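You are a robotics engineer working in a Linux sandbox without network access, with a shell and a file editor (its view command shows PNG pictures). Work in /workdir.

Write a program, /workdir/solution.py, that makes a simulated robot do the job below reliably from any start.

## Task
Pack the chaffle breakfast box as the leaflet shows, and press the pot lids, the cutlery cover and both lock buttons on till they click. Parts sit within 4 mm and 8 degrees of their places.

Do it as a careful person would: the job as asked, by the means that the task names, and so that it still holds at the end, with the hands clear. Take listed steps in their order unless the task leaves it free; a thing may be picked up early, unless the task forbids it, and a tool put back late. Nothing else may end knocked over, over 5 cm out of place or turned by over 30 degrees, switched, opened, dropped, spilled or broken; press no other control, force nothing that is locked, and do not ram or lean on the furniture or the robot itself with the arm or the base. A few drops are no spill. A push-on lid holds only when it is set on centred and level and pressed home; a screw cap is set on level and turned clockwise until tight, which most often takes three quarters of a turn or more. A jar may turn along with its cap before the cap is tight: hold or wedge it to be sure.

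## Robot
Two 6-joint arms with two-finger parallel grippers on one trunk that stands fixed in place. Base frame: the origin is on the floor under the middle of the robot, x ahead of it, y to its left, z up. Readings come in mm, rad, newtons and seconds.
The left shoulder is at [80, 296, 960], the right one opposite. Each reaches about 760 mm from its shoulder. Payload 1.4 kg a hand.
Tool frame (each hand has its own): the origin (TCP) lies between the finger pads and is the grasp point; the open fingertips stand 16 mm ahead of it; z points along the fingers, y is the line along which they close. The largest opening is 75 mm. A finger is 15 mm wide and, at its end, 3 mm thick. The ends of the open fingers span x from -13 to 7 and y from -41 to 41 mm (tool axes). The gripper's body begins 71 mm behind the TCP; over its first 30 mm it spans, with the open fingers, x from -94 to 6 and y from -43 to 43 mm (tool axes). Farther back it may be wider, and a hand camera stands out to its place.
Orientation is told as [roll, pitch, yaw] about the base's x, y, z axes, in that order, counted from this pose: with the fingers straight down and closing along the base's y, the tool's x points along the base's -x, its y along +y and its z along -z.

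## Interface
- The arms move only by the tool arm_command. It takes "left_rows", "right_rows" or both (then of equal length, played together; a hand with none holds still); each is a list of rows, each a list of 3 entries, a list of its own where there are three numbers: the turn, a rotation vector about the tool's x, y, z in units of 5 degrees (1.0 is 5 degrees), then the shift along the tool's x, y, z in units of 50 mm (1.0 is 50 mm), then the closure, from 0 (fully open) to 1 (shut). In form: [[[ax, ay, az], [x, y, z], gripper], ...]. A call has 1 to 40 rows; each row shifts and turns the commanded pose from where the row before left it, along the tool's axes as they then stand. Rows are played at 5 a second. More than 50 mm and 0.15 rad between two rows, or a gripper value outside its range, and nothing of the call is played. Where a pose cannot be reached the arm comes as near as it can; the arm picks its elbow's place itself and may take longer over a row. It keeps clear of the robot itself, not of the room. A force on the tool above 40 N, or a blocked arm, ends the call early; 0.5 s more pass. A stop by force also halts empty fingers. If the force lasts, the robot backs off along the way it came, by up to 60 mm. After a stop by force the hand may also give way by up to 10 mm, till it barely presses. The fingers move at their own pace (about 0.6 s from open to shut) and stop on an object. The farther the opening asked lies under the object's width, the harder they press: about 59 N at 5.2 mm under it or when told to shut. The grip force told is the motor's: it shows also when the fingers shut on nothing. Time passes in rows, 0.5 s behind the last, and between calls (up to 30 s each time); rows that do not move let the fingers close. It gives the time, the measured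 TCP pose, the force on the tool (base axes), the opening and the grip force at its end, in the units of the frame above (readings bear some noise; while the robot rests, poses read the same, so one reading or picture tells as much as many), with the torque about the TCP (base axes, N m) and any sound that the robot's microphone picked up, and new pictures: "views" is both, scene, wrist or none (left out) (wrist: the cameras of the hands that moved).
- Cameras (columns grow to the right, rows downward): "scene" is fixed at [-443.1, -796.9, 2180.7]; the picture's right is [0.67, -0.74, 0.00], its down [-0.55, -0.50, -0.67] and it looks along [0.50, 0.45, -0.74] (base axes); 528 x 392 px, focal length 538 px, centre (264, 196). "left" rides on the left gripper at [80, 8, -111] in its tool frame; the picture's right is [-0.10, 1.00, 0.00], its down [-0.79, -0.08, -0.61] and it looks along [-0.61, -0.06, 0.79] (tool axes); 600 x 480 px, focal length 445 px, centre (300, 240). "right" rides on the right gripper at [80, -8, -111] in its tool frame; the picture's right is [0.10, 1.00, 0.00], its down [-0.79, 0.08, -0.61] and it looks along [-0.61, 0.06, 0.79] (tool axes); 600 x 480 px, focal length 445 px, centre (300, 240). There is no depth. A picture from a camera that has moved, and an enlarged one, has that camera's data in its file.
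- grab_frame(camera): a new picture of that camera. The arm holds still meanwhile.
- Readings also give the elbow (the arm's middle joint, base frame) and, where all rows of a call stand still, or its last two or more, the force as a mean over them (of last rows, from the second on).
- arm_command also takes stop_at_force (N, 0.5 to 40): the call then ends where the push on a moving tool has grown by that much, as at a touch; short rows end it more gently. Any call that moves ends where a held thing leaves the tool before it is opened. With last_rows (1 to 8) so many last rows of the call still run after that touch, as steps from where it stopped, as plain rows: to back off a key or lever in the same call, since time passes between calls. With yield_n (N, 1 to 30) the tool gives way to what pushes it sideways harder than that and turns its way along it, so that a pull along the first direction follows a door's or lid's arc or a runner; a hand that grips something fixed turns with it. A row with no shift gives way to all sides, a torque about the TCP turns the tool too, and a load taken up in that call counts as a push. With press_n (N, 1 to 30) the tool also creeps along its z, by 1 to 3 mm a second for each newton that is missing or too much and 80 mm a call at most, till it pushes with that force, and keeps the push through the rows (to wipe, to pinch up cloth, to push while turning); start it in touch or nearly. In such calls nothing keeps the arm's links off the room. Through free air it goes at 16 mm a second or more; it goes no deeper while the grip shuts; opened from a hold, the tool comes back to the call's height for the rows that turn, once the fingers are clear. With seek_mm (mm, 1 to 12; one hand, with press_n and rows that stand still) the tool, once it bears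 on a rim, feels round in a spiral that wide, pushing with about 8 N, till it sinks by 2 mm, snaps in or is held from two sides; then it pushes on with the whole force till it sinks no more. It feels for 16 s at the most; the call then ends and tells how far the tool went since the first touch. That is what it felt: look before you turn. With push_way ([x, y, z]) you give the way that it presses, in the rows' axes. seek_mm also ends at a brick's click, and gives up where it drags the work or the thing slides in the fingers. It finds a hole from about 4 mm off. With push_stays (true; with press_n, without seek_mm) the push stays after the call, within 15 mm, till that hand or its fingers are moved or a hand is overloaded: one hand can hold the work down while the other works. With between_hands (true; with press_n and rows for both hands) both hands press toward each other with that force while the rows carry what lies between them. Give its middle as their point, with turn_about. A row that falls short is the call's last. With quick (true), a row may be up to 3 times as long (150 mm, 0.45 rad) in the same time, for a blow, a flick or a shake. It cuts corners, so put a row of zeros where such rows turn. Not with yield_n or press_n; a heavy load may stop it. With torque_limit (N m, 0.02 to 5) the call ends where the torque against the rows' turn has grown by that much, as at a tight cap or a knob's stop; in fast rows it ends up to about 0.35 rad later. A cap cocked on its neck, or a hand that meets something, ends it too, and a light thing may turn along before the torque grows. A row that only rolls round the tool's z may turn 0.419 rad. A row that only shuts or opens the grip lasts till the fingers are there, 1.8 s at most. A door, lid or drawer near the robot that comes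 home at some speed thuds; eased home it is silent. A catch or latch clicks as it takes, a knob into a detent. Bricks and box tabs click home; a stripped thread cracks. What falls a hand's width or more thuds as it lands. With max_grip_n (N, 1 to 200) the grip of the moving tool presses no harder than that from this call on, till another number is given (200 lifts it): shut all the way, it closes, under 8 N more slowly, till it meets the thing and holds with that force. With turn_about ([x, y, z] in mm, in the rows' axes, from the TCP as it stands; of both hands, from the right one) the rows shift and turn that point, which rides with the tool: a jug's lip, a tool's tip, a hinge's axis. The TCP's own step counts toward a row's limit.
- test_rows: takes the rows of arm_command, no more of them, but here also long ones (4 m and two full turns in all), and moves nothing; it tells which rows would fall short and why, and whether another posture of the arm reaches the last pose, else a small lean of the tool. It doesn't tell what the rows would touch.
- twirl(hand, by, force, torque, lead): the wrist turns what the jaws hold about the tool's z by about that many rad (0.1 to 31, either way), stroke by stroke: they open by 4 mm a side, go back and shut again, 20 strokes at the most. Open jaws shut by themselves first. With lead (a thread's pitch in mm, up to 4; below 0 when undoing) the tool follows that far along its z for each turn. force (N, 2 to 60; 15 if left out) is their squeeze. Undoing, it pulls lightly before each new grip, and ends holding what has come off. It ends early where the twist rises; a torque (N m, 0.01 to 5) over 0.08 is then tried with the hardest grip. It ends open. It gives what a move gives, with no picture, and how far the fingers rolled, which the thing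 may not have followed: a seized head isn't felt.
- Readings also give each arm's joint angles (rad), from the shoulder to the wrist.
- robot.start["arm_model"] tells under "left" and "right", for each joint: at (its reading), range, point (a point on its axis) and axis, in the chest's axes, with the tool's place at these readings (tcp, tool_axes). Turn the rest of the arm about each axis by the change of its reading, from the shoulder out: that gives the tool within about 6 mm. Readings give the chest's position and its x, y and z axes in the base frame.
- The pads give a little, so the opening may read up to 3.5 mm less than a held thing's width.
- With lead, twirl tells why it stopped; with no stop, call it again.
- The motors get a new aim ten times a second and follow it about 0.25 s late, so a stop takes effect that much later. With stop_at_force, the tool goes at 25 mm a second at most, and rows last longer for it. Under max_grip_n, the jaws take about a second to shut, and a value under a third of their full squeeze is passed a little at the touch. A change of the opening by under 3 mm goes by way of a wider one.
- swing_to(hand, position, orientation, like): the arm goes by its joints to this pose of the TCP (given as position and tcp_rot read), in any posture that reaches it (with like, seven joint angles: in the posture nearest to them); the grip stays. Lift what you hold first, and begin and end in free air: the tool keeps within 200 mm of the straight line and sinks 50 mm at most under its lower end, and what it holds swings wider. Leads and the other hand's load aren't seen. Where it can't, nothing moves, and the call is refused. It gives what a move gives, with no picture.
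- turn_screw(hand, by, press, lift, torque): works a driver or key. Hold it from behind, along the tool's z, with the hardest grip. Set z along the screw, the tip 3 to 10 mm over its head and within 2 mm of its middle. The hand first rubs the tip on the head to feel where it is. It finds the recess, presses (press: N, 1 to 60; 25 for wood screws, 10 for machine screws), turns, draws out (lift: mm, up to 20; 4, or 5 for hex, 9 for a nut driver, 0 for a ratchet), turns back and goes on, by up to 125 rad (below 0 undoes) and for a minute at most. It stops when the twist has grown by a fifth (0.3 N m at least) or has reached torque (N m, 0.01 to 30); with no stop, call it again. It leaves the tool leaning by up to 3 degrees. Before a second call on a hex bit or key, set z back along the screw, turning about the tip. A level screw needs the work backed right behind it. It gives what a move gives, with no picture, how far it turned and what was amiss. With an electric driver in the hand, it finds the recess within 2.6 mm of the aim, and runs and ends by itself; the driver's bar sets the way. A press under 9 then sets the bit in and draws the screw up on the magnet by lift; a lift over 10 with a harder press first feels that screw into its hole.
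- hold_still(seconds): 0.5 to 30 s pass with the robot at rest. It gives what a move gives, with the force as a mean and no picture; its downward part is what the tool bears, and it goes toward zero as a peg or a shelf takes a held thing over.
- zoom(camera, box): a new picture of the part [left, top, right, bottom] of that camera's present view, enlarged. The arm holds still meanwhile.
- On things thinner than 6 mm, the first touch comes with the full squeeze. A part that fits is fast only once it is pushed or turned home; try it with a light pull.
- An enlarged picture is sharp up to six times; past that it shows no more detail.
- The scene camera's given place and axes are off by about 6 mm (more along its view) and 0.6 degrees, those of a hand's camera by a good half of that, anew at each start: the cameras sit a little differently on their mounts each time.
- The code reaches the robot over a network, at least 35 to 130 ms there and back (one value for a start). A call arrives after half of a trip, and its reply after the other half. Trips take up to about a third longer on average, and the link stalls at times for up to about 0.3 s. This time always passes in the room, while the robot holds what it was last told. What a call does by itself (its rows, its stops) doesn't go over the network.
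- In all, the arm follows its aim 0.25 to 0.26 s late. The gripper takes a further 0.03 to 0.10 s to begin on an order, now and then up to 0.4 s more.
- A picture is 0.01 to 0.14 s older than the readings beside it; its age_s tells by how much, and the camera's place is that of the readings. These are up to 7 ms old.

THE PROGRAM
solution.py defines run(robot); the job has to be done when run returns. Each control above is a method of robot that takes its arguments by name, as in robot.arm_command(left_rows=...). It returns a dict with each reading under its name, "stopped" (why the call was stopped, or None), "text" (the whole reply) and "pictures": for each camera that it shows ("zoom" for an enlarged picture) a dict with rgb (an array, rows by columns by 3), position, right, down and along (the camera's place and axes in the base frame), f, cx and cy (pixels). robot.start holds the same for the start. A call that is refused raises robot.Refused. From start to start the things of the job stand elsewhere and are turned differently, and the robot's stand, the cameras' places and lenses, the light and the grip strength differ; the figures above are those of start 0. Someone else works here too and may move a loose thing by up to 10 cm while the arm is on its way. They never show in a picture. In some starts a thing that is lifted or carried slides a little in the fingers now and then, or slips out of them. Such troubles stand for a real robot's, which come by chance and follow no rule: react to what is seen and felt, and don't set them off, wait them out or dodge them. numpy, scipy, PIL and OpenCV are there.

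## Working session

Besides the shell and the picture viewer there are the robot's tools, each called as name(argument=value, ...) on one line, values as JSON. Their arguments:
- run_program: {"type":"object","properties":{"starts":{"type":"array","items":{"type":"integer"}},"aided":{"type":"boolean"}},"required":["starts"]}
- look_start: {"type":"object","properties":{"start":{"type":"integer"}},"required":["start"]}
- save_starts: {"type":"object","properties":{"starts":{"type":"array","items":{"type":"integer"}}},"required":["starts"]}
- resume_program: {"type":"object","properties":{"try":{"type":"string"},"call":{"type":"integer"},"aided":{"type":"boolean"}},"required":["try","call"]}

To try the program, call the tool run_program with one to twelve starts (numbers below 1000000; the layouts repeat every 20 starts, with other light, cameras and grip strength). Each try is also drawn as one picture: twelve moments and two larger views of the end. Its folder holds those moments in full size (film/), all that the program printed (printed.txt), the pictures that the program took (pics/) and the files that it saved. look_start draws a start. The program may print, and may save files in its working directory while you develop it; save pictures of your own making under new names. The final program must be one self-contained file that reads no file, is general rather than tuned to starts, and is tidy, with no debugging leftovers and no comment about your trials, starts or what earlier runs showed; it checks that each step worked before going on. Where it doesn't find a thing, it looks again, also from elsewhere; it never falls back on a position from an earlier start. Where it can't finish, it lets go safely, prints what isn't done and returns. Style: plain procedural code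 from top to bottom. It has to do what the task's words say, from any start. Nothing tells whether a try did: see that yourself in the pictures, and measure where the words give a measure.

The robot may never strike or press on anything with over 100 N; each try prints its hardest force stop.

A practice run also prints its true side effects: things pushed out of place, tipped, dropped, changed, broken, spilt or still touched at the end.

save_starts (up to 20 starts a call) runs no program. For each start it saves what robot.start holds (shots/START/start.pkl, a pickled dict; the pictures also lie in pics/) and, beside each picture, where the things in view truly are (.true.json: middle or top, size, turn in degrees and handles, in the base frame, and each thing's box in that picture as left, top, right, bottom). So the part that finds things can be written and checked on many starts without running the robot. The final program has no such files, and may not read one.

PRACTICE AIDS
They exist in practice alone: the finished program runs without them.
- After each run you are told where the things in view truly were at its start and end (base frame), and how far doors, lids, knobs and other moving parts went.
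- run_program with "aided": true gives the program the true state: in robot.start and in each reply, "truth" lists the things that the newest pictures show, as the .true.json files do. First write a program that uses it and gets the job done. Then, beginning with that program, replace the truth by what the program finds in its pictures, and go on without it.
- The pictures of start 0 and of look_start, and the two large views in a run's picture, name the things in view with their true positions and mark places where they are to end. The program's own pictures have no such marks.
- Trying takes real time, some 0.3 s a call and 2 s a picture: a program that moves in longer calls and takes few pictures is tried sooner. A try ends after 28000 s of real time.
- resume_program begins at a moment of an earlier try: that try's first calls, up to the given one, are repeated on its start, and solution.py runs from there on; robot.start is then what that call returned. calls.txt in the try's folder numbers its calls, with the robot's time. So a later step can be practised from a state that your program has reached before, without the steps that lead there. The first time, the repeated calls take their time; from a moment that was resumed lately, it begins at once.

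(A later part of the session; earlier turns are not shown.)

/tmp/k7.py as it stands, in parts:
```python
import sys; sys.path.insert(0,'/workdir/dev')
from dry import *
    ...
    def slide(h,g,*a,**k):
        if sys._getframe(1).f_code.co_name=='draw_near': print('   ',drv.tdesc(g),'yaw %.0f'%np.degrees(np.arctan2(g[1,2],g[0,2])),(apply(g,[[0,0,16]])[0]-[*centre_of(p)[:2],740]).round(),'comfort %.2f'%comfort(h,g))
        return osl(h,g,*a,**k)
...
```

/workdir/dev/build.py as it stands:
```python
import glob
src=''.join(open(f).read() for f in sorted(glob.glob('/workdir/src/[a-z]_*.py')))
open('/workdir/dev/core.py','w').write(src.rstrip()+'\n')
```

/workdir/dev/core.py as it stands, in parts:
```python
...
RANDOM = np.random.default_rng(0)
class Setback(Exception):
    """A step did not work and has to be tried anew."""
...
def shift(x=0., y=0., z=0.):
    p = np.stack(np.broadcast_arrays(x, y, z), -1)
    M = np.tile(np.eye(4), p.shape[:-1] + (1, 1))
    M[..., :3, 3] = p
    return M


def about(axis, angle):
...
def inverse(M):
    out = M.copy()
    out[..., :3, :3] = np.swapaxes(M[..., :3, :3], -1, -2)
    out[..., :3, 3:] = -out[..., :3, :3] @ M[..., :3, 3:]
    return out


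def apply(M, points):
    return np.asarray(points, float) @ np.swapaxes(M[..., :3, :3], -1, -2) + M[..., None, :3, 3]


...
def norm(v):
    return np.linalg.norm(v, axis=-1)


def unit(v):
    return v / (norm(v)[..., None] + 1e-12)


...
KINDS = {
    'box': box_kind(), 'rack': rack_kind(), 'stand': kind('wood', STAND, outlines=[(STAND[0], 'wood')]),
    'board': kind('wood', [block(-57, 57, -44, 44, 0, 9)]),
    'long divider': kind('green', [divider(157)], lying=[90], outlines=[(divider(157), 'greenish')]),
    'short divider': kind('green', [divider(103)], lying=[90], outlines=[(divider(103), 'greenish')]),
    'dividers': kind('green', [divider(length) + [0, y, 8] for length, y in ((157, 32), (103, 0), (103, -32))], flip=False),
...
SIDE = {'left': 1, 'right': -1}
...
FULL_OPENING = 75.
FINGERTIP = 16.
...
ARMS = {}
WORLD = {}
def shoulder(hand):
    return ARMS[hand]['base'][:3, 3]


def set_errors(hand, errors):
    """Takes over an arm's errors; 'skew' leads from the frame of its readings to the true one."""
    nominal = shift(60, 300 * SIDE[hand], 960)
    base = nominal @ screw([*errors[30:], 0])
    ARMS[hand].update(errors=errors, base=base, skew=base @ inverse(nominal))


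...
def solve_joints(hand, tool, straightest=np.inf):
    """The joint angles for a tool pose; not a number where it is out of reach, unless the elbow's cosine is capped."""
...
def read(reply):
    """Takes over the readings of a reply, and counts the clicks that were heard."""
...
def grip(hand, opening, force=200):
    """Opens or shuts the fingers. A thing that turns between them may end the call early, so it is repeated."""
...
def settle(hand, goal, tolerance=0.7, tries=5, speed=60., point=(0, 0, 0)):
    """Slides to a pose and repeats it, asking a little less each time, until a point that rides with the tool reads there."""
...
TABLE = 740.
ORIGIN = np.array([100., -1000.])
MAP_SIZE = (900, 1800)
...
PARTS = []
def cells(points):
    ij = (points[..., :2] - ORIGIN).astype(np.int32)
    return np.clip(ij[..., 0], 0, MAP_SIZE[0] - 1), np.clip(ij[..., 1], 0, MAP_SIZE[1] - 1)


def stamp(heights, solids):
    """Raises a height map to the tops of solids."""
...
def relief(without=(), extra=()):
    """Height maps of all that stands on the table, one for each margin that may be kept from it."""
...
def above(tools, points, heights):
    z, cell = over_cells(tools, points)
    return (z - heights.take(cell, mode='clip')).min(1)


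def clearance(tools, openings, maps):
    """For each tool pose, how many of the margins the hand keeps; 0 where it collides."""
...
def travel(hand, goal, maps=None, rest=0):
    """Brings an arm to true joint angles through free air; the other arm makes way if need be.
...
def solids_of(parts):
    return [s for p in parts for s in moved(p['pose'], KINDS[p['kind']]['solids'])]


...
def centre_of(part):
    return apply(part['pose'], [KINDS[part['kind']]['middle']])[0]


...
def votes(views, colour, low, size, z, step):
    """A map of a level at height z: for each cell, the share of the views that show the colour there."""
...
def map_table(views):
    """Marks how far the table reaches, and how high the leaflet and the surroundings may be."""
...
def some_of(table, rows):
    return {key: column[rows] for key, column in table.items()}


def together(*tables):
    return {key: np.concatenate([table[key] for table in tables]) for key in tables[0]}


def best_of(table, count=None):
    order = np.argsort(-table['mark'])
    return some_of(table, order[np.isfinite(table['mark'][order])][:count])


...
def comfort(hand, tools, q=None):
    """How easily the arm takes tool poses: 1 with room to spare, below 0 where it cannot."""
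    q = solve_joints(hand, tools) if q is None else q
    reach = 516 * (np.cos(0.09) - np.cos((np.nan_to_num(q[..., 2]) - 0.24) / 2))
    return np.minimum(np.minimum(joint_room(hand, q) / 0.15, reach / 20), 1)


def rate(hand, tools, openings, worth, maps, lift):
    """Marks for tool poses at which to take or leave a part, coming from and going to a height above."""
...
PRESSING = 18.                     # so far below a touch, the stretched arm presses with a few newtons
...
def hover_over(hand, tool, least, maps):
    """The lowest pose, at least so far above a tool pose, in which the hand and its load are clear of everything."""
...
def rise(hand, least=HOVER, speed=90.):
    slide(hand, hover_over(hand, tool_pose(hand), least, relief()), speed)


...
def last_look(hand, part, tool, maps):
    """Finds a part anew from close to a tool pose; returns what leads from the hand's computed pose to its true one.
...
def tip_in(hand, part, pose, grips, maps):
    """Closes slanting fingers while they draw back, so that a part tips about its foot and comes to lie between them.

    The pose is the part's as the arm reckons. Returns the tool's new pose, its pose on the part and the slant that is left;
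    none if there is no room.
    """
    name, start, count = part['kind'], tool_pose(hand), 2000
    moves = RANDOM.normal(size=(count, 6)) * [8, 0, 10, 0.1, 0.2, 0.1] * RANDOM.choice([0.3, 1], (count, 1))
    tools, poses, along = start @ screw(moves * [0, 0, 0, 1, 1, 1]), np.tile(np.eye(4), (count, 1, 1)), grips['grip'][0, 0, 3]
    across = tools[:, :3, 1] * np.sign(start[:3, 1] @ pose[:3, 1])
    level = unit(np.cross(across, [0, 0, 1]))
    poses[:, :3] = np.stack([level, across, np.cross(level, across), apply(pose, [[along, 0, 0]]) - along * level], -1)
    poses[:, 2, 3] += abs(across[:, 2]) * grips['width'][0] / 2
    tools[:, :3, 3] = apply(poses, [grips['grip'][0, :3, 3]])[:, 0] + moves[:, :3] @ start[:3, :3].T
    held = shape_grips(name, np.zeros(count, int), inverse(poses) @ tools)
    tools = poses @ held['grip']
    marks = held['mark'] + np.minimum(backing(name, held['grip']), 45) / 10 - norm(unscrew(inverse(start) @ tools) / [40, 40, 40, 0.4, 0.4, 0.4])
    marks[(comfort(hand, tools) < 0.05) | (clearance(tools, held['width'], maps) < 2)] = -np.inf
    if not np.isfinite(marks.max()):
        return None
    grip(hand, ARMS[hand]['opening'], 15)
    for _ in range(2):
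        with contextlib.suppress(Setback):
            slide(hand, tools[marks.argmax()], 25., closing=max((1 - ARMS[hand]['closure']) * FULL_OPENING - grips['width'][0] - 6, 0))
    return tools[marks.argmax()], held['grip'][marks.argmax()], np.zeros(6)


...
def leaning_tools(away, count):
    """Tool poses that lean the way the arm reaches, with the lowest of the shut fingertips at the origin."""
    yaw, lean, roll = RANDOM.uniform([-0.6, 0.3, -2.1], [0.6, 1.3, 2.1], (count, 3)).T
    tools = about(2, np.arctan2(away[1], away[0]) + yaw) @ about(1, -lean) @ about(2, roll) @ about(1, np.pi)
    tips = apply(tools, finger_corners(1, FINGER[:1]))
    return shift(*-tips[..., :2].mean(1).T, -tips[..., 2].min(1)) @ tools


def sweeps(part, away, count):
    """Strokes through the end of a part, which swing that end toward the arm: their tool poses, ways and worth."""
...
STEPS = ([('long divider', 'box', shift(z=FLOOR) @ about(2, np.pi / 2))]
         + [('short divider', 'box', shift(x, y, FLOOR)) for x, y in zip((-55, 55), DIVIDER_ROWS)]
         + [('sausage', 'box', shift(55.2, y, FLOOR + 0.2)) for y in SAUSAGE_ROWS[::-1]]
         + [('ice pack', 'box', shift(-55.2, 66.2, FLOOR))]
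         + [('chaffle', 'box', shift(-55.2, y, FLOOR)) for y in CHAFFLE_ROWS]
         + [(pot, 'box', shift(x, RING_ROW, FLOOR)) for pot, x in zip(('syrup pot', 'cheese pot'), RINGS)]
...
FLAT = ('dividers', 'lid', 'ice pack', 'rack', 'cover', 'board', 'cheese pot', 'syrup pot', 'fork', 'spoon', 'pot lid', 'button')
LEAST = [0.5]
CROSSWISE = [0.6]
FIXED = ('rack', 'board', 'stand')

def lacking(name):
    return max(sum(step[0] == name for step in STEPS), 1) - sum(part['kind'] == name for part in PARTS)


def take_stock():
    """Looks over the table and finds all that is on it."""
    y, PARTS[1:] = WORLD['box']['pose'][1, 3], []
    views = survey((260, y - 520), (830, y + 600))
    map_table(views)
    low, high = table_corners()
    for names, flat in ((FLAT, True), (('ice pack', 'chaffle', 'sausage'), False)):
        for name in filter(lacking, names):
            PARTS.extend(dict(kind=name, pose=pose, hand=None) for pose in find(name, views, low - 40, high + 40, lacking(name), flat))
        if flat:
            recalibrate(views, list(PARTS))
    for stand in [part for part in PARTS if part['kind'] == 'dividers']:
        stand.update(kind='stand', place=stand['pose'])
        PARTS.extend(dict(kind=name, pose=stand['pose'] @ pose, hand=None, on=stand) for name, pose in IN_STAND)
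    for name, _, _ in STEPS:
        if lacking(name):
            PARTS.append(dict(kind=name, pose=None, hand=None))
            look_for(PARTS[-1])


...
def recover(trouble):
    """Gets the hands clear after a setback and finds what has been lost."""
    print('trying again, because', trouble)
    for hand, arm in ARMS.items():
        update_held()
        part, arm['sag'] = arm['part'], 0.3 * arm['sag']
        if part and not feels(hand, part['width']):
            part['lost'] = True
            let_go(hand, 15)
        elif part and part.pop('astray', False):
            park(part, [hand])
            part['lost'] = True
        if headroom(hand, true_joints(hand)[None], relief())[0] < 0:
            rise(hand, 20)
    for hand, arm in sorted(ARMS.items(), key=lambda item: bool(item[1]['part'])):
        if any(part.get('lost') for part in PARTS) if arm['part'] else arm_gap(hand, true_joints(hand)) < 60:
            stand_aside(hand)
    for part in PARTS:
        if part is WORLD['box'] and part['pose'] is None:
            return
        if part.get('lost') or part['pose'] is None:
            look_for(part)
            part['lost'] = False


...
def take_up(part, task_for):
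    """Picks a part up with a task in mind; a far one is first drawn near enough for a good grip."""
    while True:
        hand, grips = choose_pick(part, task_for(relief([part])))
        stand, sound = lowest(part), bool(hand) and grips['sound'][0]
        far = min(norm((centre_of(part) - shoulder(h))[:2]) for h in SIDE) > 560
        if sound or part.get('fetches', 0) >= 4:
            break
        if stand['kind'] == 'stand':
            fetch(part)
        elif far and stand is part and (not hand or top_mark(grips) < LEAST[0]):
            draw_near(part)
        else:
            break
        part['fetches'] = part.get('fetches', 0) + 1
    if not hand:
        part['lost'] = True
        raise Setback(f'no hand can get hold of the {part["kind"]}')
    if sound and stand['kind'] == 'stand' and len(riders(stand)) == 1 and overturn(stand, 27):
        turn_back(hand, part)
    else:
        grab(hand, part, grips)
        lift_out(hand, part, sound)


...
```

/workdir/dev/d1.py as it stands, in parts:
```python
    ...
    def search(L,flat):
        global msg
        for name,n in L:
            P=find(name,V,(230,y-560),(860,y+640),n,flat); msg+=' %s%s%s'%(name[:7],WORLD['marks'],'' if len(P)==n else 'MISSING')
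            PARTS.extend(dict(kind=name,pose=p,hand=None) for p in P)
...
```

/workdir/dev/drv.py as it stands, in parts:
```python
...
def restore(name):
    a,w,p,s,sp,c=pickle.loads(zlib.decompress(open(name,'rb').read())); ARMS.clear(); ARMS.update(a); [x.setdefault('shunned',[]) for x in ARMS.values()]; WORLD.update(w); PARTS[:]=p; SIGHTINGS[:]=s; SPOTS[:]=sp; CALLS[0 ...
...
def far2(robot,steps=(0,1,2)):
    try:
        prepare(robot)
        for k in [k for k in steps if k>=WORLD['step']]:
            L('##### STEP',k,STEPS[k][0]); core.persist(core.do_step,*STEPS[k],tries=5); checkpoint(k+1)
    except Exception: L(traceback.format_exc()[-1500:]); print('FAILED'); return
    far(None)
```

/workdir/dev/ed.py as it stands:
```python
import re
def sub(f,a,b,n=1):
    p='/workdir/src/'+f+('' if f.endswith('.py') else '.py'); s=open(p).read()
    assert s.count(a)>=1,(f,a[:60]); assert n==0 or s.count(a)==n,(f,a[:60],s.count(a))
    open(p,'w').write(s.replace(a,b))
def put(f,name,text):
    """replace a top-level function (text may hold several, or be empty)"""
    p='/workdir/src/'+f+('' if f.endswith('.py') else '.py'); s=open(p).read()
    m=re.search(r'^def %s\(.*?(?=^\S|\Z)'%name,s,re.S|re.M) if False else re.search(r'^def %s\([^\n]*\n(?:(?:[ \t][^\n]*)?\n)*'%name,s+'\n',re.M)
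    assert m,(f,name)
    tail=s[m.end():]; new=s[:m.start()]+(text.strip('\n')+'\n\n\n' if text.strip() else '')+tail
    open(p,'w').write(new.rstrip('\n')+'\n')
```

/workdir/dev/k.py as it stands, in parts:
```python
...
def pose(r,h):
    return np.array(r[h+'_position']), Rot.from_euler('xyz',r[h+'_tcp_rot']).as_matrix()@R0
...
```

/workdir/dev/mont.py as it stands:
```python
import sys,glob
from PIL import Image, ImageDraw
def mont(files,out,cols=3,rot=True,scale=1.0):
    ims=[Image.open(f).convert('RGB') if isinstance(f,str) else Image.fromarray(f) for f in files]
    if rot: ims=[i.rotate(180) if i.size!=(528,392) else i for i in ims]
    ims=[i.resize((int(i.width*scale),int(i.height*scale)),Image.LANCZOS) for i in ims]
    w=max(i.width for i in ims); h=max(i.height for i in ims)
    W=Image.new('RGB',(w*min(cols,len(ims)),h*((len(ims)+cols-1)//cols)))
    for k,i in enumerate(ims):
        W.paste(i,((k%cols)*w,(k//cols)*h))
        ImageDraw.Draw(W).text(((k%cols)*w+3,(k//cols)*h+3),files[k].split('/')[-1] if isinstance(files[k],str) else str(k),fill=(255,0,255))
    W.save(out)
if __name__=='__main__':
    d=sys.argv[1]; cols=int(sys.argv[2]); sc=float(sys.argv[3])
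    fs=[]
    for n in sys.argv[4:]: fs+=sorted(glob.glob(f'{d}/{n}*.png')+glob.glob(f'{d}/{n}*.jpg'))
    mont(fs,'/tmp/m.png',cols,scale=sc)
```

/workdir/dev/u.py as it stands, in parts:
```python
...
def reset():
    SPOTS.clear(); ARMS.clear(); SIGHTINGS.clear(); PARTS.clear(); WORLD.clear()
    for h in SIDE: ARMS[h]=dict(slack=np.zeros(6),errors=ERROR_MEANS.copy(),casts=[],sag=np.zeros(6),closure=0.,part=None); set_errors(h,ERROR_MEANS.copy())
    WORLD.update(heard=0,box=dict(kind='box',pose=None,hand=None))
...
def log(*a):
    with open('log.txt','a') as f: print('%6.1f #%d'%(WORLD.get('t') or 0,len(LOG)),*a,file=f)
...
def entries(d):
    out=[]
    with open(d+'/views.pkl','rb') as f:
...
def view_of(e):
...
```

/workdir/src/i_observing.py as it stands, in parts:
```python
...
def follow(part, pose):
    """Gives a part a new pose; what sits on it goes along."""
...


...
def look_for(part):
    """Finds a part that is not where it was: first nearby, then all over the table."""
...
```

```bash
cd /workdir; cat > /tmp/p1.py <<'EOF'
import sys; sys.path.insert(0,'/workdir/dev')
from ed import *
put('j_handling','sweeps','''def sweeps(part, away, count=30000):
    """Strokes through the end of a part, which swing that end toward the arm."""
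    tools, points = leaning_tools(away, count), apply(part['pose'], KINDS[part['kind']]['hull'])
    beyond, gap, height, course = RANDOM.uniform([4, 9, 3, 0.3], [20, 22, 28, 0.8], (count, 4)).T
    ahead, top = unit(tools[:, :2, 2]), points[:, 2].max() - TABLE
    sideways = ahead[:, ::-1] * [-1, 1] * RANDOM.choice([-1, 1], (count, 1))
    corners = points[((sideways - 0.3 * ahead) @ points[:, :2].T).argmin(1), :2]
    ways = np.cos(course)[:, None] * sideways - np.sin(course)[:, None] * ahead
    tools = shift(*(corners + beyond[:, None] * ahead - gap[:, None] * ways).T, TABLE + height) @ tools
    touch, lever = (height - beyond * tools[:, 2, 2] / norm(tools[:, :2, 2])) / top, (centre_of(part)[:2] - corners) @ away
    worth = np.minimum(beyond, 14) / 3 - 5 * touch - 3 * ways @ away + np.minimum(lever, 5) / 6 - 6
    serves = (touch < 0.75) & ((tools[:, :2, 0] * sideways).sum(1) > -0.05) & (ways @ away < -0.2)
    return dict(tool=tools, way=np.c_[ways * (gap + 80)[:, None], 0 * gap], push=0 * gap, gain=0 * gap + 5 * (1 - (part['pose'][:2, 0] @ away) ** 2),
                mark=np.where(serves, worth, -np.inf))
''')
put('j_handling','pulls','''def excess(poses):
    """By how many mm a lying part is too far for a grip; it may be farther where it lies along the arm's reach."""
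    aways = [poses[..., :2, 3] - shoulder(hand)[:2] for hand in SIDE]
    return np.min([norm(away) - 510 - 130 * (unit(away) * poses[..., :2, 0]).sum(-1) ** 2 for away in aways], 0)


def pulls(part, away, count=30000):
    """Strokes that press on top of a part and draw it toward the arm. A standing chaffle is tipped over that way first."""
    heights, middle = np.zeros(MAP_SIZE, np.float32), part['pose'] @ shift(*KINDS[part['kind']]['middle'])
    stamp(heights, solids_of([part]))
    inside = cv2.distanceTransform((heights > heights.max() - 2).astype(np.uint8), cv2.DIST_L2, 3)
    spots = np.argwhere(inside > 0.6 * inside.max())
    spots = spots[RANDOM.integers(len(spots), size=count)] + ORIGIN
    course, length = RANDOM.uniform([-1, 40], [1, 170], (count, 2)).T
    stands, tips = middle[2, 2] > 0.9, middle[2, 2] > 0.9 and part['kind'] == 'chaffle'
    axis = middle[:2, int(tips)] if stands else away
    back = -axis * np.sign(axis @ away)
    ways = about(2, course * (0.1 if stands else 1.4))[:, :2, :2] @ back * (55 if tips else length[:, None])
    gain = np.full(count, 20.) if tips else (excess(middle) - excess(shift(*ways.T, 0) @ middle)) / 10
    return dict(tool=shift(*(spots - 10 * back * tips).T, heights.max() + 6) @ leaning_tools(away, count), way=np.c_[ways, 0 * course],
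                push=np.full(count, PRESSING + 6), gain=gain, mark=-norm(spots - middle[:2, 3]) / (4 if tips else 15))
''')
put('j_handling','draw_near','''def best_stroke(hand, part, away):
    """The stroke that brings a part nearest, cut short where something is in the way."""
    strokes, maps, options = together(pulls(part, away), sweeps(part, away)), relief([part]), []
    strokes['mark'] = rate(hand, strokes['tool'], 0., strokes['mark'], relief(), 25)
    strokes = best_of(strokes)
    for share in np.linspace(0.1, 1, 10):
        moves = shift(*strokes['way'].T * share)
        tools, poses = moves @ strokes['tool'], shift(z=4) @ moves @ part['pose']
        free = (comfort(hand, tools) > 0) & (clearance(shift(z=-3 * (strokes['push'] > 0)) @ tools, np.zeros(len(tools)), maps) > 0)
        strokes = some_of(strokes, free & ((above(poses, KINDS[part['kind']]['cloud'], maps[1]) > 0) | (norm(moves[:, :3, 3]) < 35)))
        options.append({**strokes, 'way': strokes['way'] * share, 'mark': strokes['mark'] + strokes['gain'] * share})
    options = together(*options)
    return best_of(some_of(options, norm(options['way']) > 30), 1)


def draw_near(part):
    """Brings a part that is too far for a grip nearer, with a stroke of the shut fingertips."""
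    hand = min(SIDE, key=lambda h: norm(centre_of(part) - shoulder(h)))
    away, before, maps = unit((centre_of(part) - shoulder(hand))[:2]), centre_of(part), relief()
    stroke = best_stroke(hand, part, away)
    if not len(stroke['mark']):
        raise Setback(f'no hand can get at the {part["kind"]}')
    tool, way, push = stroke['tool'][0], stroke['way'][0], -stroke['push'][0] * np.r_[0.35 * away, 1]
    grip(hand, 0)
    warp = last_look(hand, part, tool, maps)
    tool = inverse(warp) @ shift(*centre_of(part) - before) @ tool
    travel(hand, solve_joints(hand, hover_over(hand, tool, 25, maps)), maps)
    settle(hand, tool, 1.5, 3, point=(0, 0, FINGERTIP))
    part['lost'] = True
    for move in (4 * unit(way), way):
        slide(hand, shift(*move + push) @ tool, 30.)
    slide(hand, shift(*way - 10 * unit(way) * (not push.any()) + [0, 0, 4]) @ tool)
    rise(hand, 60)
    follow(part, shift(*0.7 * way) @ part['pose'])
    look_for(part)
    part['lost'] = False
''')
sub('k_job',"LEAST = [0.5]\nCROSSWISE = [0.6]\n","LEAST = [0.5]\n")
sub('k_job',"""for h in SIDE) > 560
        if sound or part.get('fetches', 0) >= 4:""","""for h in SIDE) > 510
        if sound or part.get('fetches', 0) >= (4 if stand['kind'] == 'stand' else 9):""")
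sub('j_handling',"""    grip(hand, ARMS[hand]['opening'], 15)
    for _ in range(2):
        with contextlib.suppress(Setback):
            slide(hand, tools[marks.argmax()], 25., closing=max((1 - ARMS[hand]['closure']) * FULL_OPENING - grips['width'][0] - 6, 0))
""","""    grip(hand, ARMS[hand]['opening'], 15)
    width, back = grips['width'][0], -pose[:3, 1] * np.sign(start[:3, 2] @ pose[:3, 1])
    for tool, opening in ((shift(*back * (12 + 0.6 * width)) @ start, max(grips['span'][0] - 4, width + 8)), (tools[marks.argmax()], width + 7)):
        with contextlib.suppress(Setback):
            slide(hand, tool, 25., closing=max((1 - ARMS[hand]['closure']) * FULL_OPENING - opening, 0))
""")
sub('j_handling',"""Closes slanting fingers while they draw back, so that a part tips about its foot and comes to lie between them.""","""Draws slanting fingers back, so that a part tips about its foot on to the lower one, and then leads them round it.""")
EOF
python3 /tmp/p1.py; python3 dev/build.py; sed -n '/^def look_for(/,$p' src/i_observing.py; python3 /tmp/k7.py 46,39,32
```

```text
def look_for(part):
    """Finds a part that is not where it was: first nearby, then all over the table."""
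    name, stretches = part['kind'], [(*table_corners(), 2)] * 2
    if name in ('box', 'stand') or riders(part):
        return look_for_bearer(part)
    for low, high, times in stretches if part['pose'] is None else [(*surroundings(part), 3)] + stretches:
        part['pose'], views = None, survey(low, high, times)
        found = [pose for pose in find(name, views, low - 40, high + 40) if not over_box(pose[:3, 3])]
        for pose in found or find_anyhow(name, views, low - 40, high + 40):
            part.update(pose=pose, found=True)
            stands = [p for p in near(centre_of(part), standing(), 70) if p['kind'] == 'stand' and 'divider' in name and pose[2, 2] > 0.9]
            part['on'] = WORLD['box'] if over_box(centre_of(part)) else stands[0] if stands else None
            return None
    raise Setback(f'the {name} is not to be seen')
46 chaffle as is [774. 145. 763.] 77 pick -inf []
no hand can get at the chaffle
  0.7 s
46 chaffle flat [745. 151. 746.] 77 pick -inf []
no hand can get at the chaffle
  0.7 s
46 chaffle radial [774. 145. 763.] 17 pick -inf []
no hand can get at the chaffle
  0.6 s
46 chaffle radial flat [735. 173. 746.] 17 pick -inf []
    lean42 roll40 yaw -5 [-12.   7.  -3.] comfort 1.00
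    lean42 roll40 yaw -5 [-38.  13.  -3.] comfort 1.00
    lean42 roll40 yaw -5 [-29.  12.  25.] comfort 1.00
  0.8 s
39 chaffle as is [803. 369. 763.] 116 pick -1.3 [False]
    lean73 roll71 yaw 22 [-3.  1. 31.] comfort 1.00
    lean73 roll71 yaw 22 [-48. -23.  31.] comfort 1.00
    lean73 roll71 yaw 22 [-39. -23.  59.] comfort 1.00
  1.0 s
39 chaffle flat [776. 356. 746.] 116 pick -inf []
    lean52 roll49 yaw 8 [-10.  -8.  -3.] comfort 0.87
    lean52 roll49 yaw 8 [-174.   14.   -3.] comfort 1.00
    lean52 roll49 yaw 8 [-165.   14.   25.] comfort 1.00
  0.8 s
39 chaffle radial [803. 369. 763.] 34 pick 0.9 [False]
    lean73 roll73 yaw 13 [-4. -6. 31.] comfort 1.00
    lean73 roll73 yaw 13 [-28.  39.  31.] comfort 1.00
    lean73 roll73 yaw 13 [-20.  39.  59.] comfort 1.00
  1.0 s
39 chaffle radial flat [756. 394. 746.] 34 pick -inf []
    lean43 roll37 yaw 16 [-21.   2.  -4.] comfort 1.00
    lean43 roll37 yaw 16 [-186.   10.   -4.] comfort 1.00
    lean43 roll37 yaw 16 [-178.   11.   24.] comfort 1.00
  1.3 s
32 ice pack as is [813. 351. 767.] -72 pick -1.7 [False]
    lean65 roll64 yaw 17 [-8.  6. 38.] comfort 1.00
    lean65 roll64 yaw 17 [-69. 151.  38.] comfort 1.00
    lean65 roll64 yaw 17 [-61. 152.  66.] comfort 1.00
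  1.1 s
32 ice pack flat [776. 339. 752.] -72 pick -inf []
    lean42 roll38 yaw -0 [-21.   2.   9.] comfort 1.00
    lean42 roll38 yaw -0 [-84. -88.   9.] comfort 0.47
    lean42 roll38 yaw -0 [-76. -88.  37.] comfort 0.47
  1.2 s
32 ice pack radial [813. 351. 767.] 32 pick 3.0 [False]
    lean64 roll43 yaw -16 [-29. -10.  38.] comfort 1.00
    lean64 roll43 yaw -16 [-176.  -86.   38.] comfort 1.00
    lean64 roll43 yaw -16 [-168.  -85.   66.] comfort 1.00
  1.2 s
32 ice pack radial flat [804. 318. 752.] 32 pick -inf []
    lean56 roll56 yaw 5 [-10.  -1.   8.] comfort 0.76
    lean56 roll56 yaw 5 [-123.  -40.    8.] comfort 1.00
    lean56 roll56 yaw 5 [-115.  -40.   36.] comfort 1.00
  1.0 s
```

```bash
cd /workdir; ls ck/46_*; sed -n '/^def map_table/,$p' src/g_finding.py; cat > /tmp/k10.py <<'EOF'
import sys; sys.path.insert(0,'/workdir/dev')
from dry import *
import glob,drv
ims=[]
for f in sys.argv[1:]:
    reset(); drv.restore(f)
    F=WORLD['fixtures']; R=relief()[0]
    im=np.dstack([np.clip((R-TABLE)*4,0,255),np.clip((F-TABLE)*8,0,255),WORLD['table']*90]).astype(np.uint8)[100:850,400:1750]
    ims.append(cv2.resize(im[::-1,::-1],None,fx=.6,fy=.6))
cv2.imwrite('/tmp/m.png',np.vstack(ims))
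EOF
python3 /tmp/k10.py $(ls ck/46_1[23]*)
```

```text
ck/46_127.0.ck
ck/46_132.0.ck
ck/46_359.1.ck
ck/46_402.3.ck
ck/46_449.6.ck
def map_table(views):
    """Marks how far the table reaches, and how high the leaflet and the surroundings may be."""
    step, box = 4, WORLD['box']['pose'][:2, 3]
    bare, pale = (votes(views, colour, ORIGIN + step / 2, np.array(MAP_SIZE) // step, TABLE, step) for colour in ('table', 'white'))
    x, y = np.indices(bare.shape) * step + ORIGIN[:, None, None] + step / 2
    top = patches(bare > 0.45, opened=3, closed=7)[0]
    (front, back), (right, left) = (np.percentile(v[top], (0.3, 99.7)) for v in (x, y))
    table = (x > front) & (x < back) & (y > right) & (y < left)
    heights = np.maximum(np.clip(0.8 * np.maximum(y - left - 15, right - 15 - y), 0, 110), np.clip(8 * (x - back - 5), 0, 300))
    for leaflet in patches(table & (pale > 0.3) & (bare < 0.15) & (x > box[0] + 130), opened=5, closed=15)[:1]:
        across = np.flatnonzero(leaflet.sum(0) > 0.4 * leaflet.sum(0).max())
        foot = np.percentile([x[(bare[:, k] > 0.5) & (x[:, k] < back - 80), k].max(initial=front) for k in across], 80)
        beside = np.maximum(y[0, across[0]] - y, y - y[0, across[-1]])
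        heights = np.maximum(heights, np.where((x > foot + 8) & (beside < 4), np.minimum(1.4 * (x - foot), 300), 0))
    WORLD['table'], WORLD['fixtures'] = (np.kron(v, np.ones((step, step))).astype(kind) for v, kind in ((table, bool), (TABLE + heights, np.float32)))
```

View /tmp/m.png

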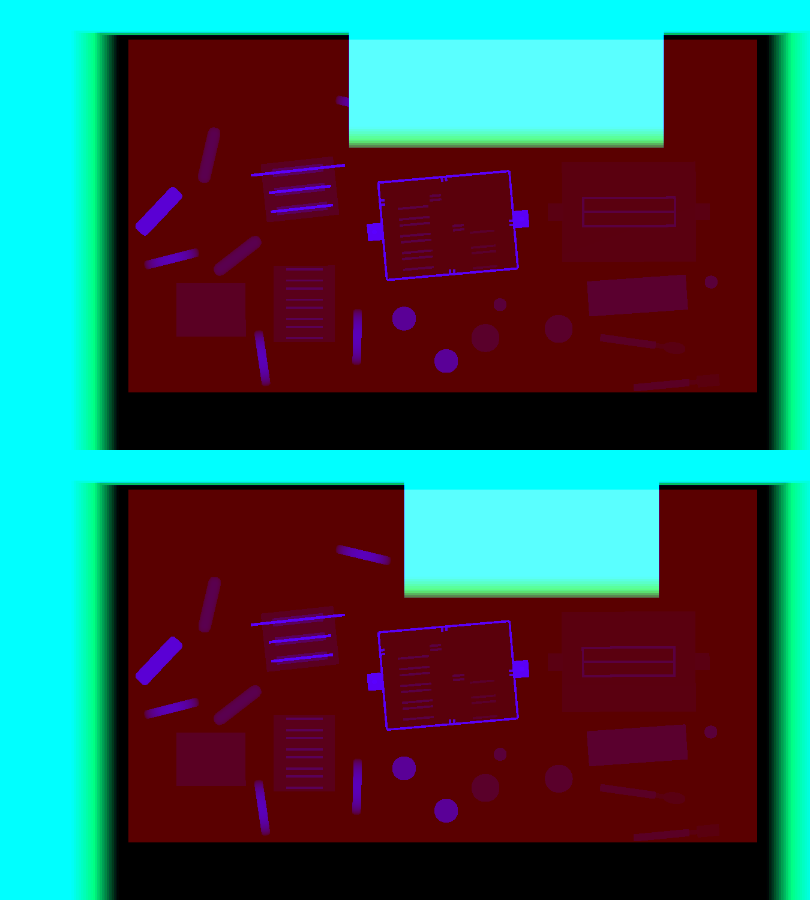

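```bash
cd /workdir; cat > /tmp/k11.py <<'EOF'
import sys; sys.path.insert(0,'/workdir/dev')
from dry import *
import glob,drv,re
seen=set()
for f in sorted(glob.glob('ck/*.ck'),key=lambda f:(int(f[3:].split('_')[0])%20,f)):
    t=float(f.split('_')[-1][:-3])
    if t>160: continue
    reset()
    try: drv.restore(f)
    except Exception as e: continue
    F=WORLD['fixtures']; T=WORLD['table']; m=(F>TABLE+5)&T
    i,j=np.nonzero(m); b=WORLD['box']['pose'][:2,3]
    ti,tj=np.nonzero(T)
    if len(i)==0: print(f,'none'); continue
    y0,y1=j.min()+ORIGIN[1],j.max()+ORIGIN[1]
    print(f[3:-3],'foot %d'%(i.min()+ORIGIN[0]),'y %d %d w %d mid-box %d'%(y0,y1,y1-y0,(y0+y1)/2-b[1]),'table',ti.min()+100,ti.max()+100,tj.min()-1000,tj.max()-1000,[p['kind'] for p in PARTS if (F[cells(apply(p['pose'],KINDS[p['kind']]['cloud']))]>TABLE+1).any()])
EOF
python3 /tmp/k11.py
```

```text
0_112.3 foot 696 y -360 71 w 431 mid-box -152 table 292 879 -516 531 ['sausage']
0_125.0 foot 696 y -368 71 w 439 mid-box -156 table 292 879 -516 531 ['sausage']
20_116.9 foot 696 y -356 71 w 427 mid-box -150 table 292 875 -516 535 []
21_122.3 foot 708 y -352 91 w 443 mid-box -131 table 304 891 -516 535 []
41_132.5 foot 712 y -332 87 w 419 mid-box -122 table 304 895 -520 531 []
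22_125.9 foot 704 y -480 -25 w 455 mid-box -143 table 300 887 -612 435 []
2_118.8 foot 708 y -484 -29 w 455 mid-box -147 table 300 887 -612 435 []
23_129.0 foot 704 y -384 35 w 419 mid-box -130 table 296 883 -560 487 []
3_120.8 foot 704 y -388 51 w 439 mid-box -124 table 292 883 -560 487 []
3_121.8 foot 708 y -388 35 w 423 mid-box -131 table 296 879 -560 487 []
3_123.1 foot 704 y -412 39 w 451 mid-box -141 table 296 879 -560 487 []
3_123.6 foot 708 y -388 39 w 427 mid-box -130 table 292 879 -560 487 []
43_131.1 foot 704 y -388 39 w 427 mid-box -130 table 292 879 -564 487 []
24_123.2 foot 704 y -344 87 w 431 mid-box -138 table 288 875 -512 539 []
25_118.5 foot 696 y -504 -45 w 459 mid-box -179 table 284 867 -616 431 []
45_133.3 foot 696 y -504 -45 w 459 mid-box -179 table 284 871 -616 431 []
5_118.2 foot 696 y -492 -45 w 447 mid-box -172 table 284 871 -616 431 []
26_128.9 foot 700 y -356 75 w 431 mid-box -143 table 296 883 -508 539 []
46_127.0 foot 704 y -356 167 w 523 mid-box -97 table 296 883 -512 535 ['chaffle']
46_132.0 foot 704 y -348 75 w 423 mid-box -139 table 296 883 -512 535 []
6_120.1 foot 704 y -364 79 w 443 mid-box -145 table 296 883 -512 535 []
27_124.1 foot 708 y -380 71 w 451 mid-box -152 table 304 891 -512 535 []
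7_114.1 foot 712 y -348 71 w 419 mid-box -137 table 304 895 -512 535 []
7_119.1 foot 712 y -352 71 w 423 mid-box -139 table 304 895 -512 535 []
28_122.1 foot 712 y -408 31 w 439 mid-box -188 table 304 899 -516 531 []
48_131.9 foot 708 y -392 31 w 423 mid-box -180 table 304 895 -520 531 []
8_120.6 foot 708 y -392 35 w 427 mid-box -178 table 304 895 -516 531 []
29_122.7 foot 652 y -704 -281 w 423 mid-box -149 table 248 835 -864 187 []
9_129.6 foot 652 y -736 -285 w 451 mid-box -166 table 248 835 -868 195 []
9_131.9 foot 652 y -704 -281 w 423 mid-box -149 table 248 835 -864 191 []
9_146.8 foot 652 y -736 -285 w 451 mid-box -166 table 248 835 -868 195 []
10_130.8 foot 704 y -476 -29 w 447 mid-box -156 table 296 883 -612 435 []
11_128.9 foot 652 y -324 107 w 431 mid-box -167 table 240 835 -468 579 []
31_121.9 foot 648 y -316 107 w 423 mid-box -162 table 240 831 -472 579 []
12_128.0 foot 724 y -248 175 w 423 mid-box -154 table 312 903 -416 635 []
32_140.5 foot 720 y -248 175 w 423 mid-box -154 table 312 903 -412 635 []
33_118.8 foot 668 y -464 -33 w 431 mid-box -152 table 264 851 -616 431 []
14_128.4 foot 716 y -428 -1 w 427 mid-box -199 table 296 887 -556 491 []
15_130.9 foot 660 y -416 11 w 427 mid-box -156 table 248 831 -556 491 []
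36_112.4 foot 696 y -496 -33 w 463 mid-box -150 table 288 879 -620 435 []
17_112.2 foot 652 y -504 -77 w 427 mid-box -127 table 248 835 -664 383 []
17_117.8 foot 652 y -504 -77 w 427 mid-box -127 table 244 831 -664 383 []
17_121.6 foot 652 y -504 -77 w 427 mid-box -127 table 244 831 -664 383 []
17_128.9 foot 652 y -504 -77 w 427 mid-box -127 table 248 835 -664 383 []
37_143.1 foot 652 y -504 -77 w 427 mid-box -128 table 248 831 -664 383 []
18_123.1 foot 652 y -468 -29 w 439 mid-box -164 table 244 831 -616 431 []
38_117.2 foot 652 y -452 -29 w 423 mid-box -156 table 244 831 -616 431 []
19_120.1 foot 720 y -448 -25 w 423 mid-box -160 table 312 903 -608 435 []
39_140.8 foot 720 y -464 -25 w 439 mid-box -168 table 316 903 -608 439 []
39_142.3 foot 720 y -448 -21 w 427 mid-box -158 table 316 903 -608 439 []
```

```bash
cd /workdir; grep -n "def entries" -A12 dev/u.py; grep -n "def view_of" -A10 dev/u.py; cat > /tmp/p1.py <<'EOF'
import sys; sys.path.insert(0,'/workdir/dev')
from ed import *
sub('g_finding',"""        beside = np.maximum(y[0, across[0]] - y, y - y[0, across[-1]])
""","""        across = across[bare[abs(x[:, 0] - foot - 26) < 18][:, across].mean(0) < 0.4]
        across = max(np.split(across, np.flatnonzero(np.diff(across) > 8) + 1), key=len)
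        beside = np.maximum(y[0, across[0]] - y, y - y[0, across[-1]]) if len(across) else np.inf
""")
sub('j_handling',"""    strokes = best_of(strokes)
    for share""","""    strokes, lanes = best_of(strokes), np.where(WORLD['table'], maps[1], 2 * TABLE)
    for share""")
sub('j_handling',"""KINDS[part['kind']]['cloud'], maps[1]) > 0) | (norm(moves""","""KINDS[part['kind']]['cloud'], lanes) > 0) | (norm(moves""")
EOF
python3 /tmp/p1.py; python3 dev/build.py; ls runs/028_start46 runs/028_start46/pics | head -20
```

```text
36:def entries(d):
37-    out=[]
38-    with open(d+'/views.pkl','rb') as f:
39-        while True:
40-            try: out.append(pickle.load(f))
41-            except EOFError: return out
42-def view_of(e):
43-    for h,(q,sl,o) in e['states'].items(): ARMS[h].update(q=q,slack=sl,opening=o)
44-    rgb=cv2.imdecode(e['png'],1); v=core.make_view(e['hand'],dict(rgb=rgb,f=e['f'],cx=e['cx'],cy=e['cy'])); v['rgb']=rgb
45-    return v
46-def save_state(name='state.pkl'):
47-    pickle.dump((ARMS,{k:v for k,v in WORLD.items() if k!='robot'},PARTS,SIGHTINGS,SPOTS),open(name,'wb'))
48-def load_state(name):
42:def view_of(e):
43-    for h,(q,sl,o) in e['states'].items(): ARMS[h].update(q=q,slack=sl,opening=o)
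44-    rgb=cv2.imdecode(e['png'],1); v=core.make_view(e['hand'],dict(rgb=rgb,f=e['f'],cx=e['cx'],cy=e['cy'])); v['rgb']=rgb
45-    return v
46-def save_state(name='state.pkl'):
47-    pickle.dump((ARMS,{k:v for k,v in WORLD.items() if k!='robot'},PARTS,SIGHTINGS,SPOTS),open(name,'wb'))
48-def load_state(name):
49-    a,w,p,s,*sp=pickle.load(open(name,'rb')); ARMS.clear(); ARMS.update(a); WORLD.update(w); PARTS[:]=p; SIGHTINGS[:]=s
50-    for h,a in ARMS.items(): a.setdefault('shunned',[]); set_errors(h,np.r_[a['errors'],np.zeros(35-len(a['errors']))])
51-    if sp: SPOTS[:]=sp[0]
52-    else: SPOTS[:]=WORLD.pop('spots'); SIGHTINGS[:]=[(h,q,sl,[(k,seen,spread)]) for h,q,sl,k,seen,spread in s]
runs/028_start46:
calls.txt
dbg
film
film.png
log.txt
pics
printed.txt
sends.pkl
solution.py
views.pkl

runs/028_start46/pics:
000_left.json
000_left.png
000_right.json
000_right.png
000_scene.json
000_scene.png
007_right.json
```

```bash
cd /workdir; cat > /tmp/k12.py <<'EOF'
import sys; sys.path.insert(0,'/workdir/dev')
from dry import *
import glob,drv,u
for run,ck in (('028_start46','46_127.0'),('028_start45','45_133.3'),('028_start39','39_140.8'),('023_start22','22_125.9'),('022_start36','36_112.4'),('022_start27','27_124.1'),('022_start38','38_117.2')):
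    reset(); drv.restore('ck/%s.ck'%ck)
    for h,a in ARMS.items(): set_errors(h,a['errors'])
    E=[e for e in u.entries('runs/'+run) if e.get('tag')=='cal']
    n=int(re.search(r'p(\d+) === CHECKPOINT step 0',open('runs/%s/log.txt'%run).read())[1])
    V=[u.view_of(e) for e in E[n-8:n]]
    out=[]
    for k in range(2):
        F=WORLD['fixtures']; i,j=np.nonzero((F>TABLE+5)&WORLD['table']); out.append((i.min()+100,j.min()-1000,j.max()-1000))
        if not k: core.map_table(V)
    print(run,len(E),n,np.array(out).tolist())
EOF
python3 /tmp/k12.py; grep -n "^def survey" -A22 src/f_looking.py
```

```text
028_start46 34 34 [[704, -356, 167], [704, -352, 151]]
028_start45 34 34 [[696, -504, -45], [696, -480, -45]]
028_start39 34 34 [[720, -464, -25], [724, -452, -17]]
023_start22 35 35 [[704, -480, -25], [716, -464, 3]]
022_start36 34 34 [[696, -496, -33], [696, -464, 23]]
022_start27 34 34 [[708, -380, 71], [712, -360, 71]]
022_start38 35 35 [[652, -452, -29], [652, -452, -29]]
99:def survey(low, high, times=2):
100-    """Pictures from the free hands that show each spot of a stretch of the table so many times."""
101-    maps, views = relief(), []
102-    x, y = np.meshgrid(np.arange(low[0], high[0], 30), np.arange(low[1], high[1], 30))
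103-    spots = np.c_[x.ravel(), y.ravel(), np.full(x.size, TABLE + 15)]
104-    need = np.full(len(spots), float(times))
105-    hands = [hand for hand in SIDE if not ARMS[hand]['part']]
106-    for hand in hands:
107-        own = spots[:, 1] * SIDE[hand] > (-150 if len(hands) > 1 else -400)
108-        q = camera_choices(hand, spots[own], (330, 500), maps, 2500) if own.any() else []
109-        if not len(q):
110-            continue
111-        seen, rays = in_sight(hand, q, spots)
112-        seen = seen * np.clip((620 - norm(rays)) / 120, 0, 1) * np.clip((-unit(rays)[..., 2] - 0.42) / 0.2, 0, 1)
113-        share = np.where((spots[:, 1] * SIDE[hand] > -40) | (hand == hands[-1]), 1, 0.1)
114-        while len(views) < 24:
115-            gain = np.minimum(seen, need) @ share
116-            if gain.max() < min(22, 0.12 * len(spots)):
117-                break
118-            views.append(look_from(hand, q[np.argsort(-gain / (1 + 0.15 * effort(hand, q)))], maps))
119-            alike = norm(q - true_joints(hand))
120-            need = np.maximum(need - seen[alike.argmin()], 0)
121-            seen[alike < 0.5] = 0
```

```bash
cd /workdir; cat > /tmp/k12.py <<'EOF'
import sys; sys.path.insert(0,'/workdir/dev')
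from dry import *
import glob,drv,u
ims=[]
for run,ck in (('028_start46','46_127.0'),('022_start36','36_112.4')):
    reset(); drv.restore('ck/%s.ck'%ck)
    for h,a in ARMS.items(): set_errors(h,a['errors'])
    E=[e for e in u.entries('runs/'+run) if e.get('tag')=='cal']
    print(''.join(e['hand'][0] if e['f']<600 else 'z' for e in E))
    V=[u.view_of(e) for e in E[-11:]]
    step=4
    bare, pale = (votes(V, colour, ORIGIN + step / 2, np.array(MAP_SIZE) // step, TABLE, step) for colour in ('table', 'white'))
    core.map_table(V); F=WORLD['fixtures'][::4,::4]>TABLE+5
    im=np.dstack([pale*255,bare*255,F*80]).clip(0,255).astype(np.uint8)[30:215,80:420][::-1,::-1]
    ims.append(cv2.resize(im,None,fx=2.5,fy=2.5))
cv2.imwrite('/tmp/m.png',np.vstack(ims))
EOF
python3 /tmp/k12.py
```

```text
rrrrrrrrrlllllllllllllllllllrrrrrr
rrrrrrrrrlllllllllllllllllrrrrrrrr
```

View /tmp/m.png

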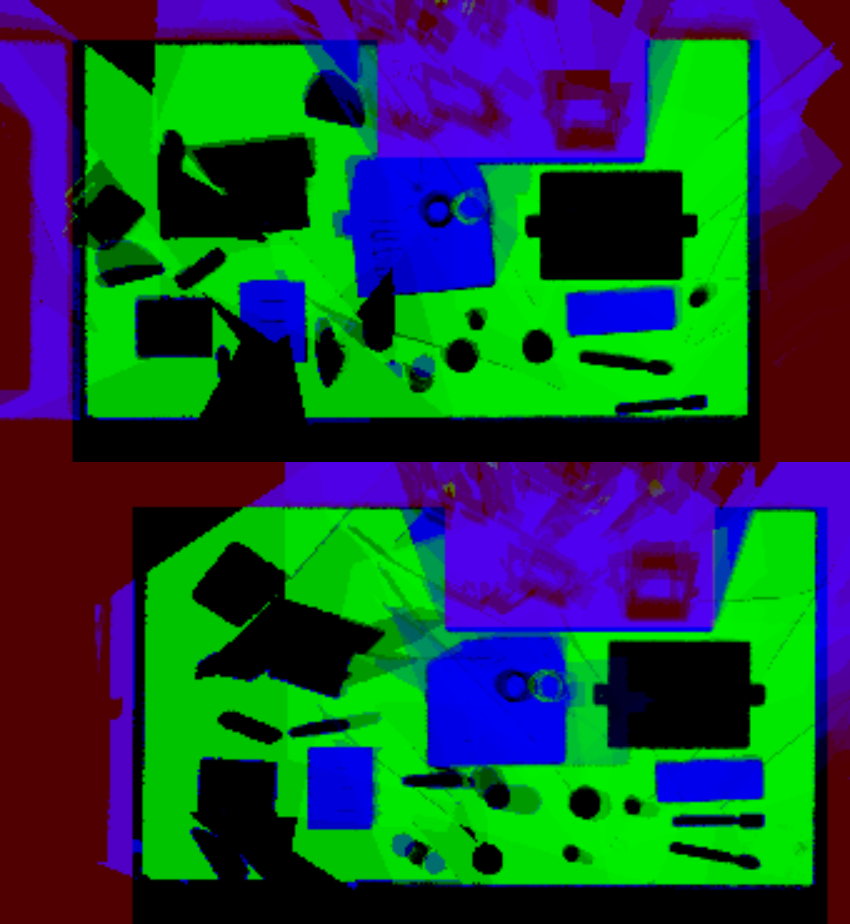

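```bash
cd /workdir; cat > /tmp/p1.py <<'EOF'
import sys; sys.path.insert(0,'/workdir/dev')
from ed import *
sub('k_job',"""    for name, _, _ in STEPS:
        if lacking(name):""","""    for part in PARTS:
        i, j = cells(apply(part['pose'], KINDS[part['kind']]['cloud']))
        if WORLD['fixtures'][i, j].max() > TABLE + 20:
            WORLD['fixtures'][:i.max() + 40, j.min() - 10:j.max() + 10] = TABLE
    for name, _, _ in STEPS:
        if lacking(name):""")
EOF
python3 /tmp/p1.py; python3 dev/build.py; rm ck/46_127.0.ck; python3 /tmp/k7.py 46 | head -12
cat > solution.py <<'EOF'
import sys; sys.path.insert(0,'/workdir/dev'); import drv
def run(robot):
    s=int(drv.START)
    if s>50: drv.core.LEAST[0]=-4
    if s%20==19: drv.far(robot,least=640)
    else: drv.far2(robot)
EOF
```

```text
46 chaffle as is [775. 144. 763.] 77 pick -1.6 [False]
    lean64 roll62 yaw -6 [-2. -0. 31.] comfort 1.00
    lean64 roll62 yaw -6 [-51.  12.  31.] comfort 1.00
    lean64 roll62 yaw -6 [-43.  10.  59.] comfort 1.00
  1.1 s
46 chaffle flat [746. 151. 746.] 77 pick -inf []
    lean50 roll50 yaw -7 [-20.   2.  -4.] comfort 1.00
    lean50 roll50 yaw -7 [-97.   1.  -4.] comfort 1.00
    lean50 roll50 yaw -7 [-89.  -0.  24.] comfort 1.00
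  1.0 s
46 chaffle radial [775. 144. 763.] 16 pick -0.0 [False]
    lean61 roll61 yaw 6 [-6. -4. 31.] comfort 1.00
```

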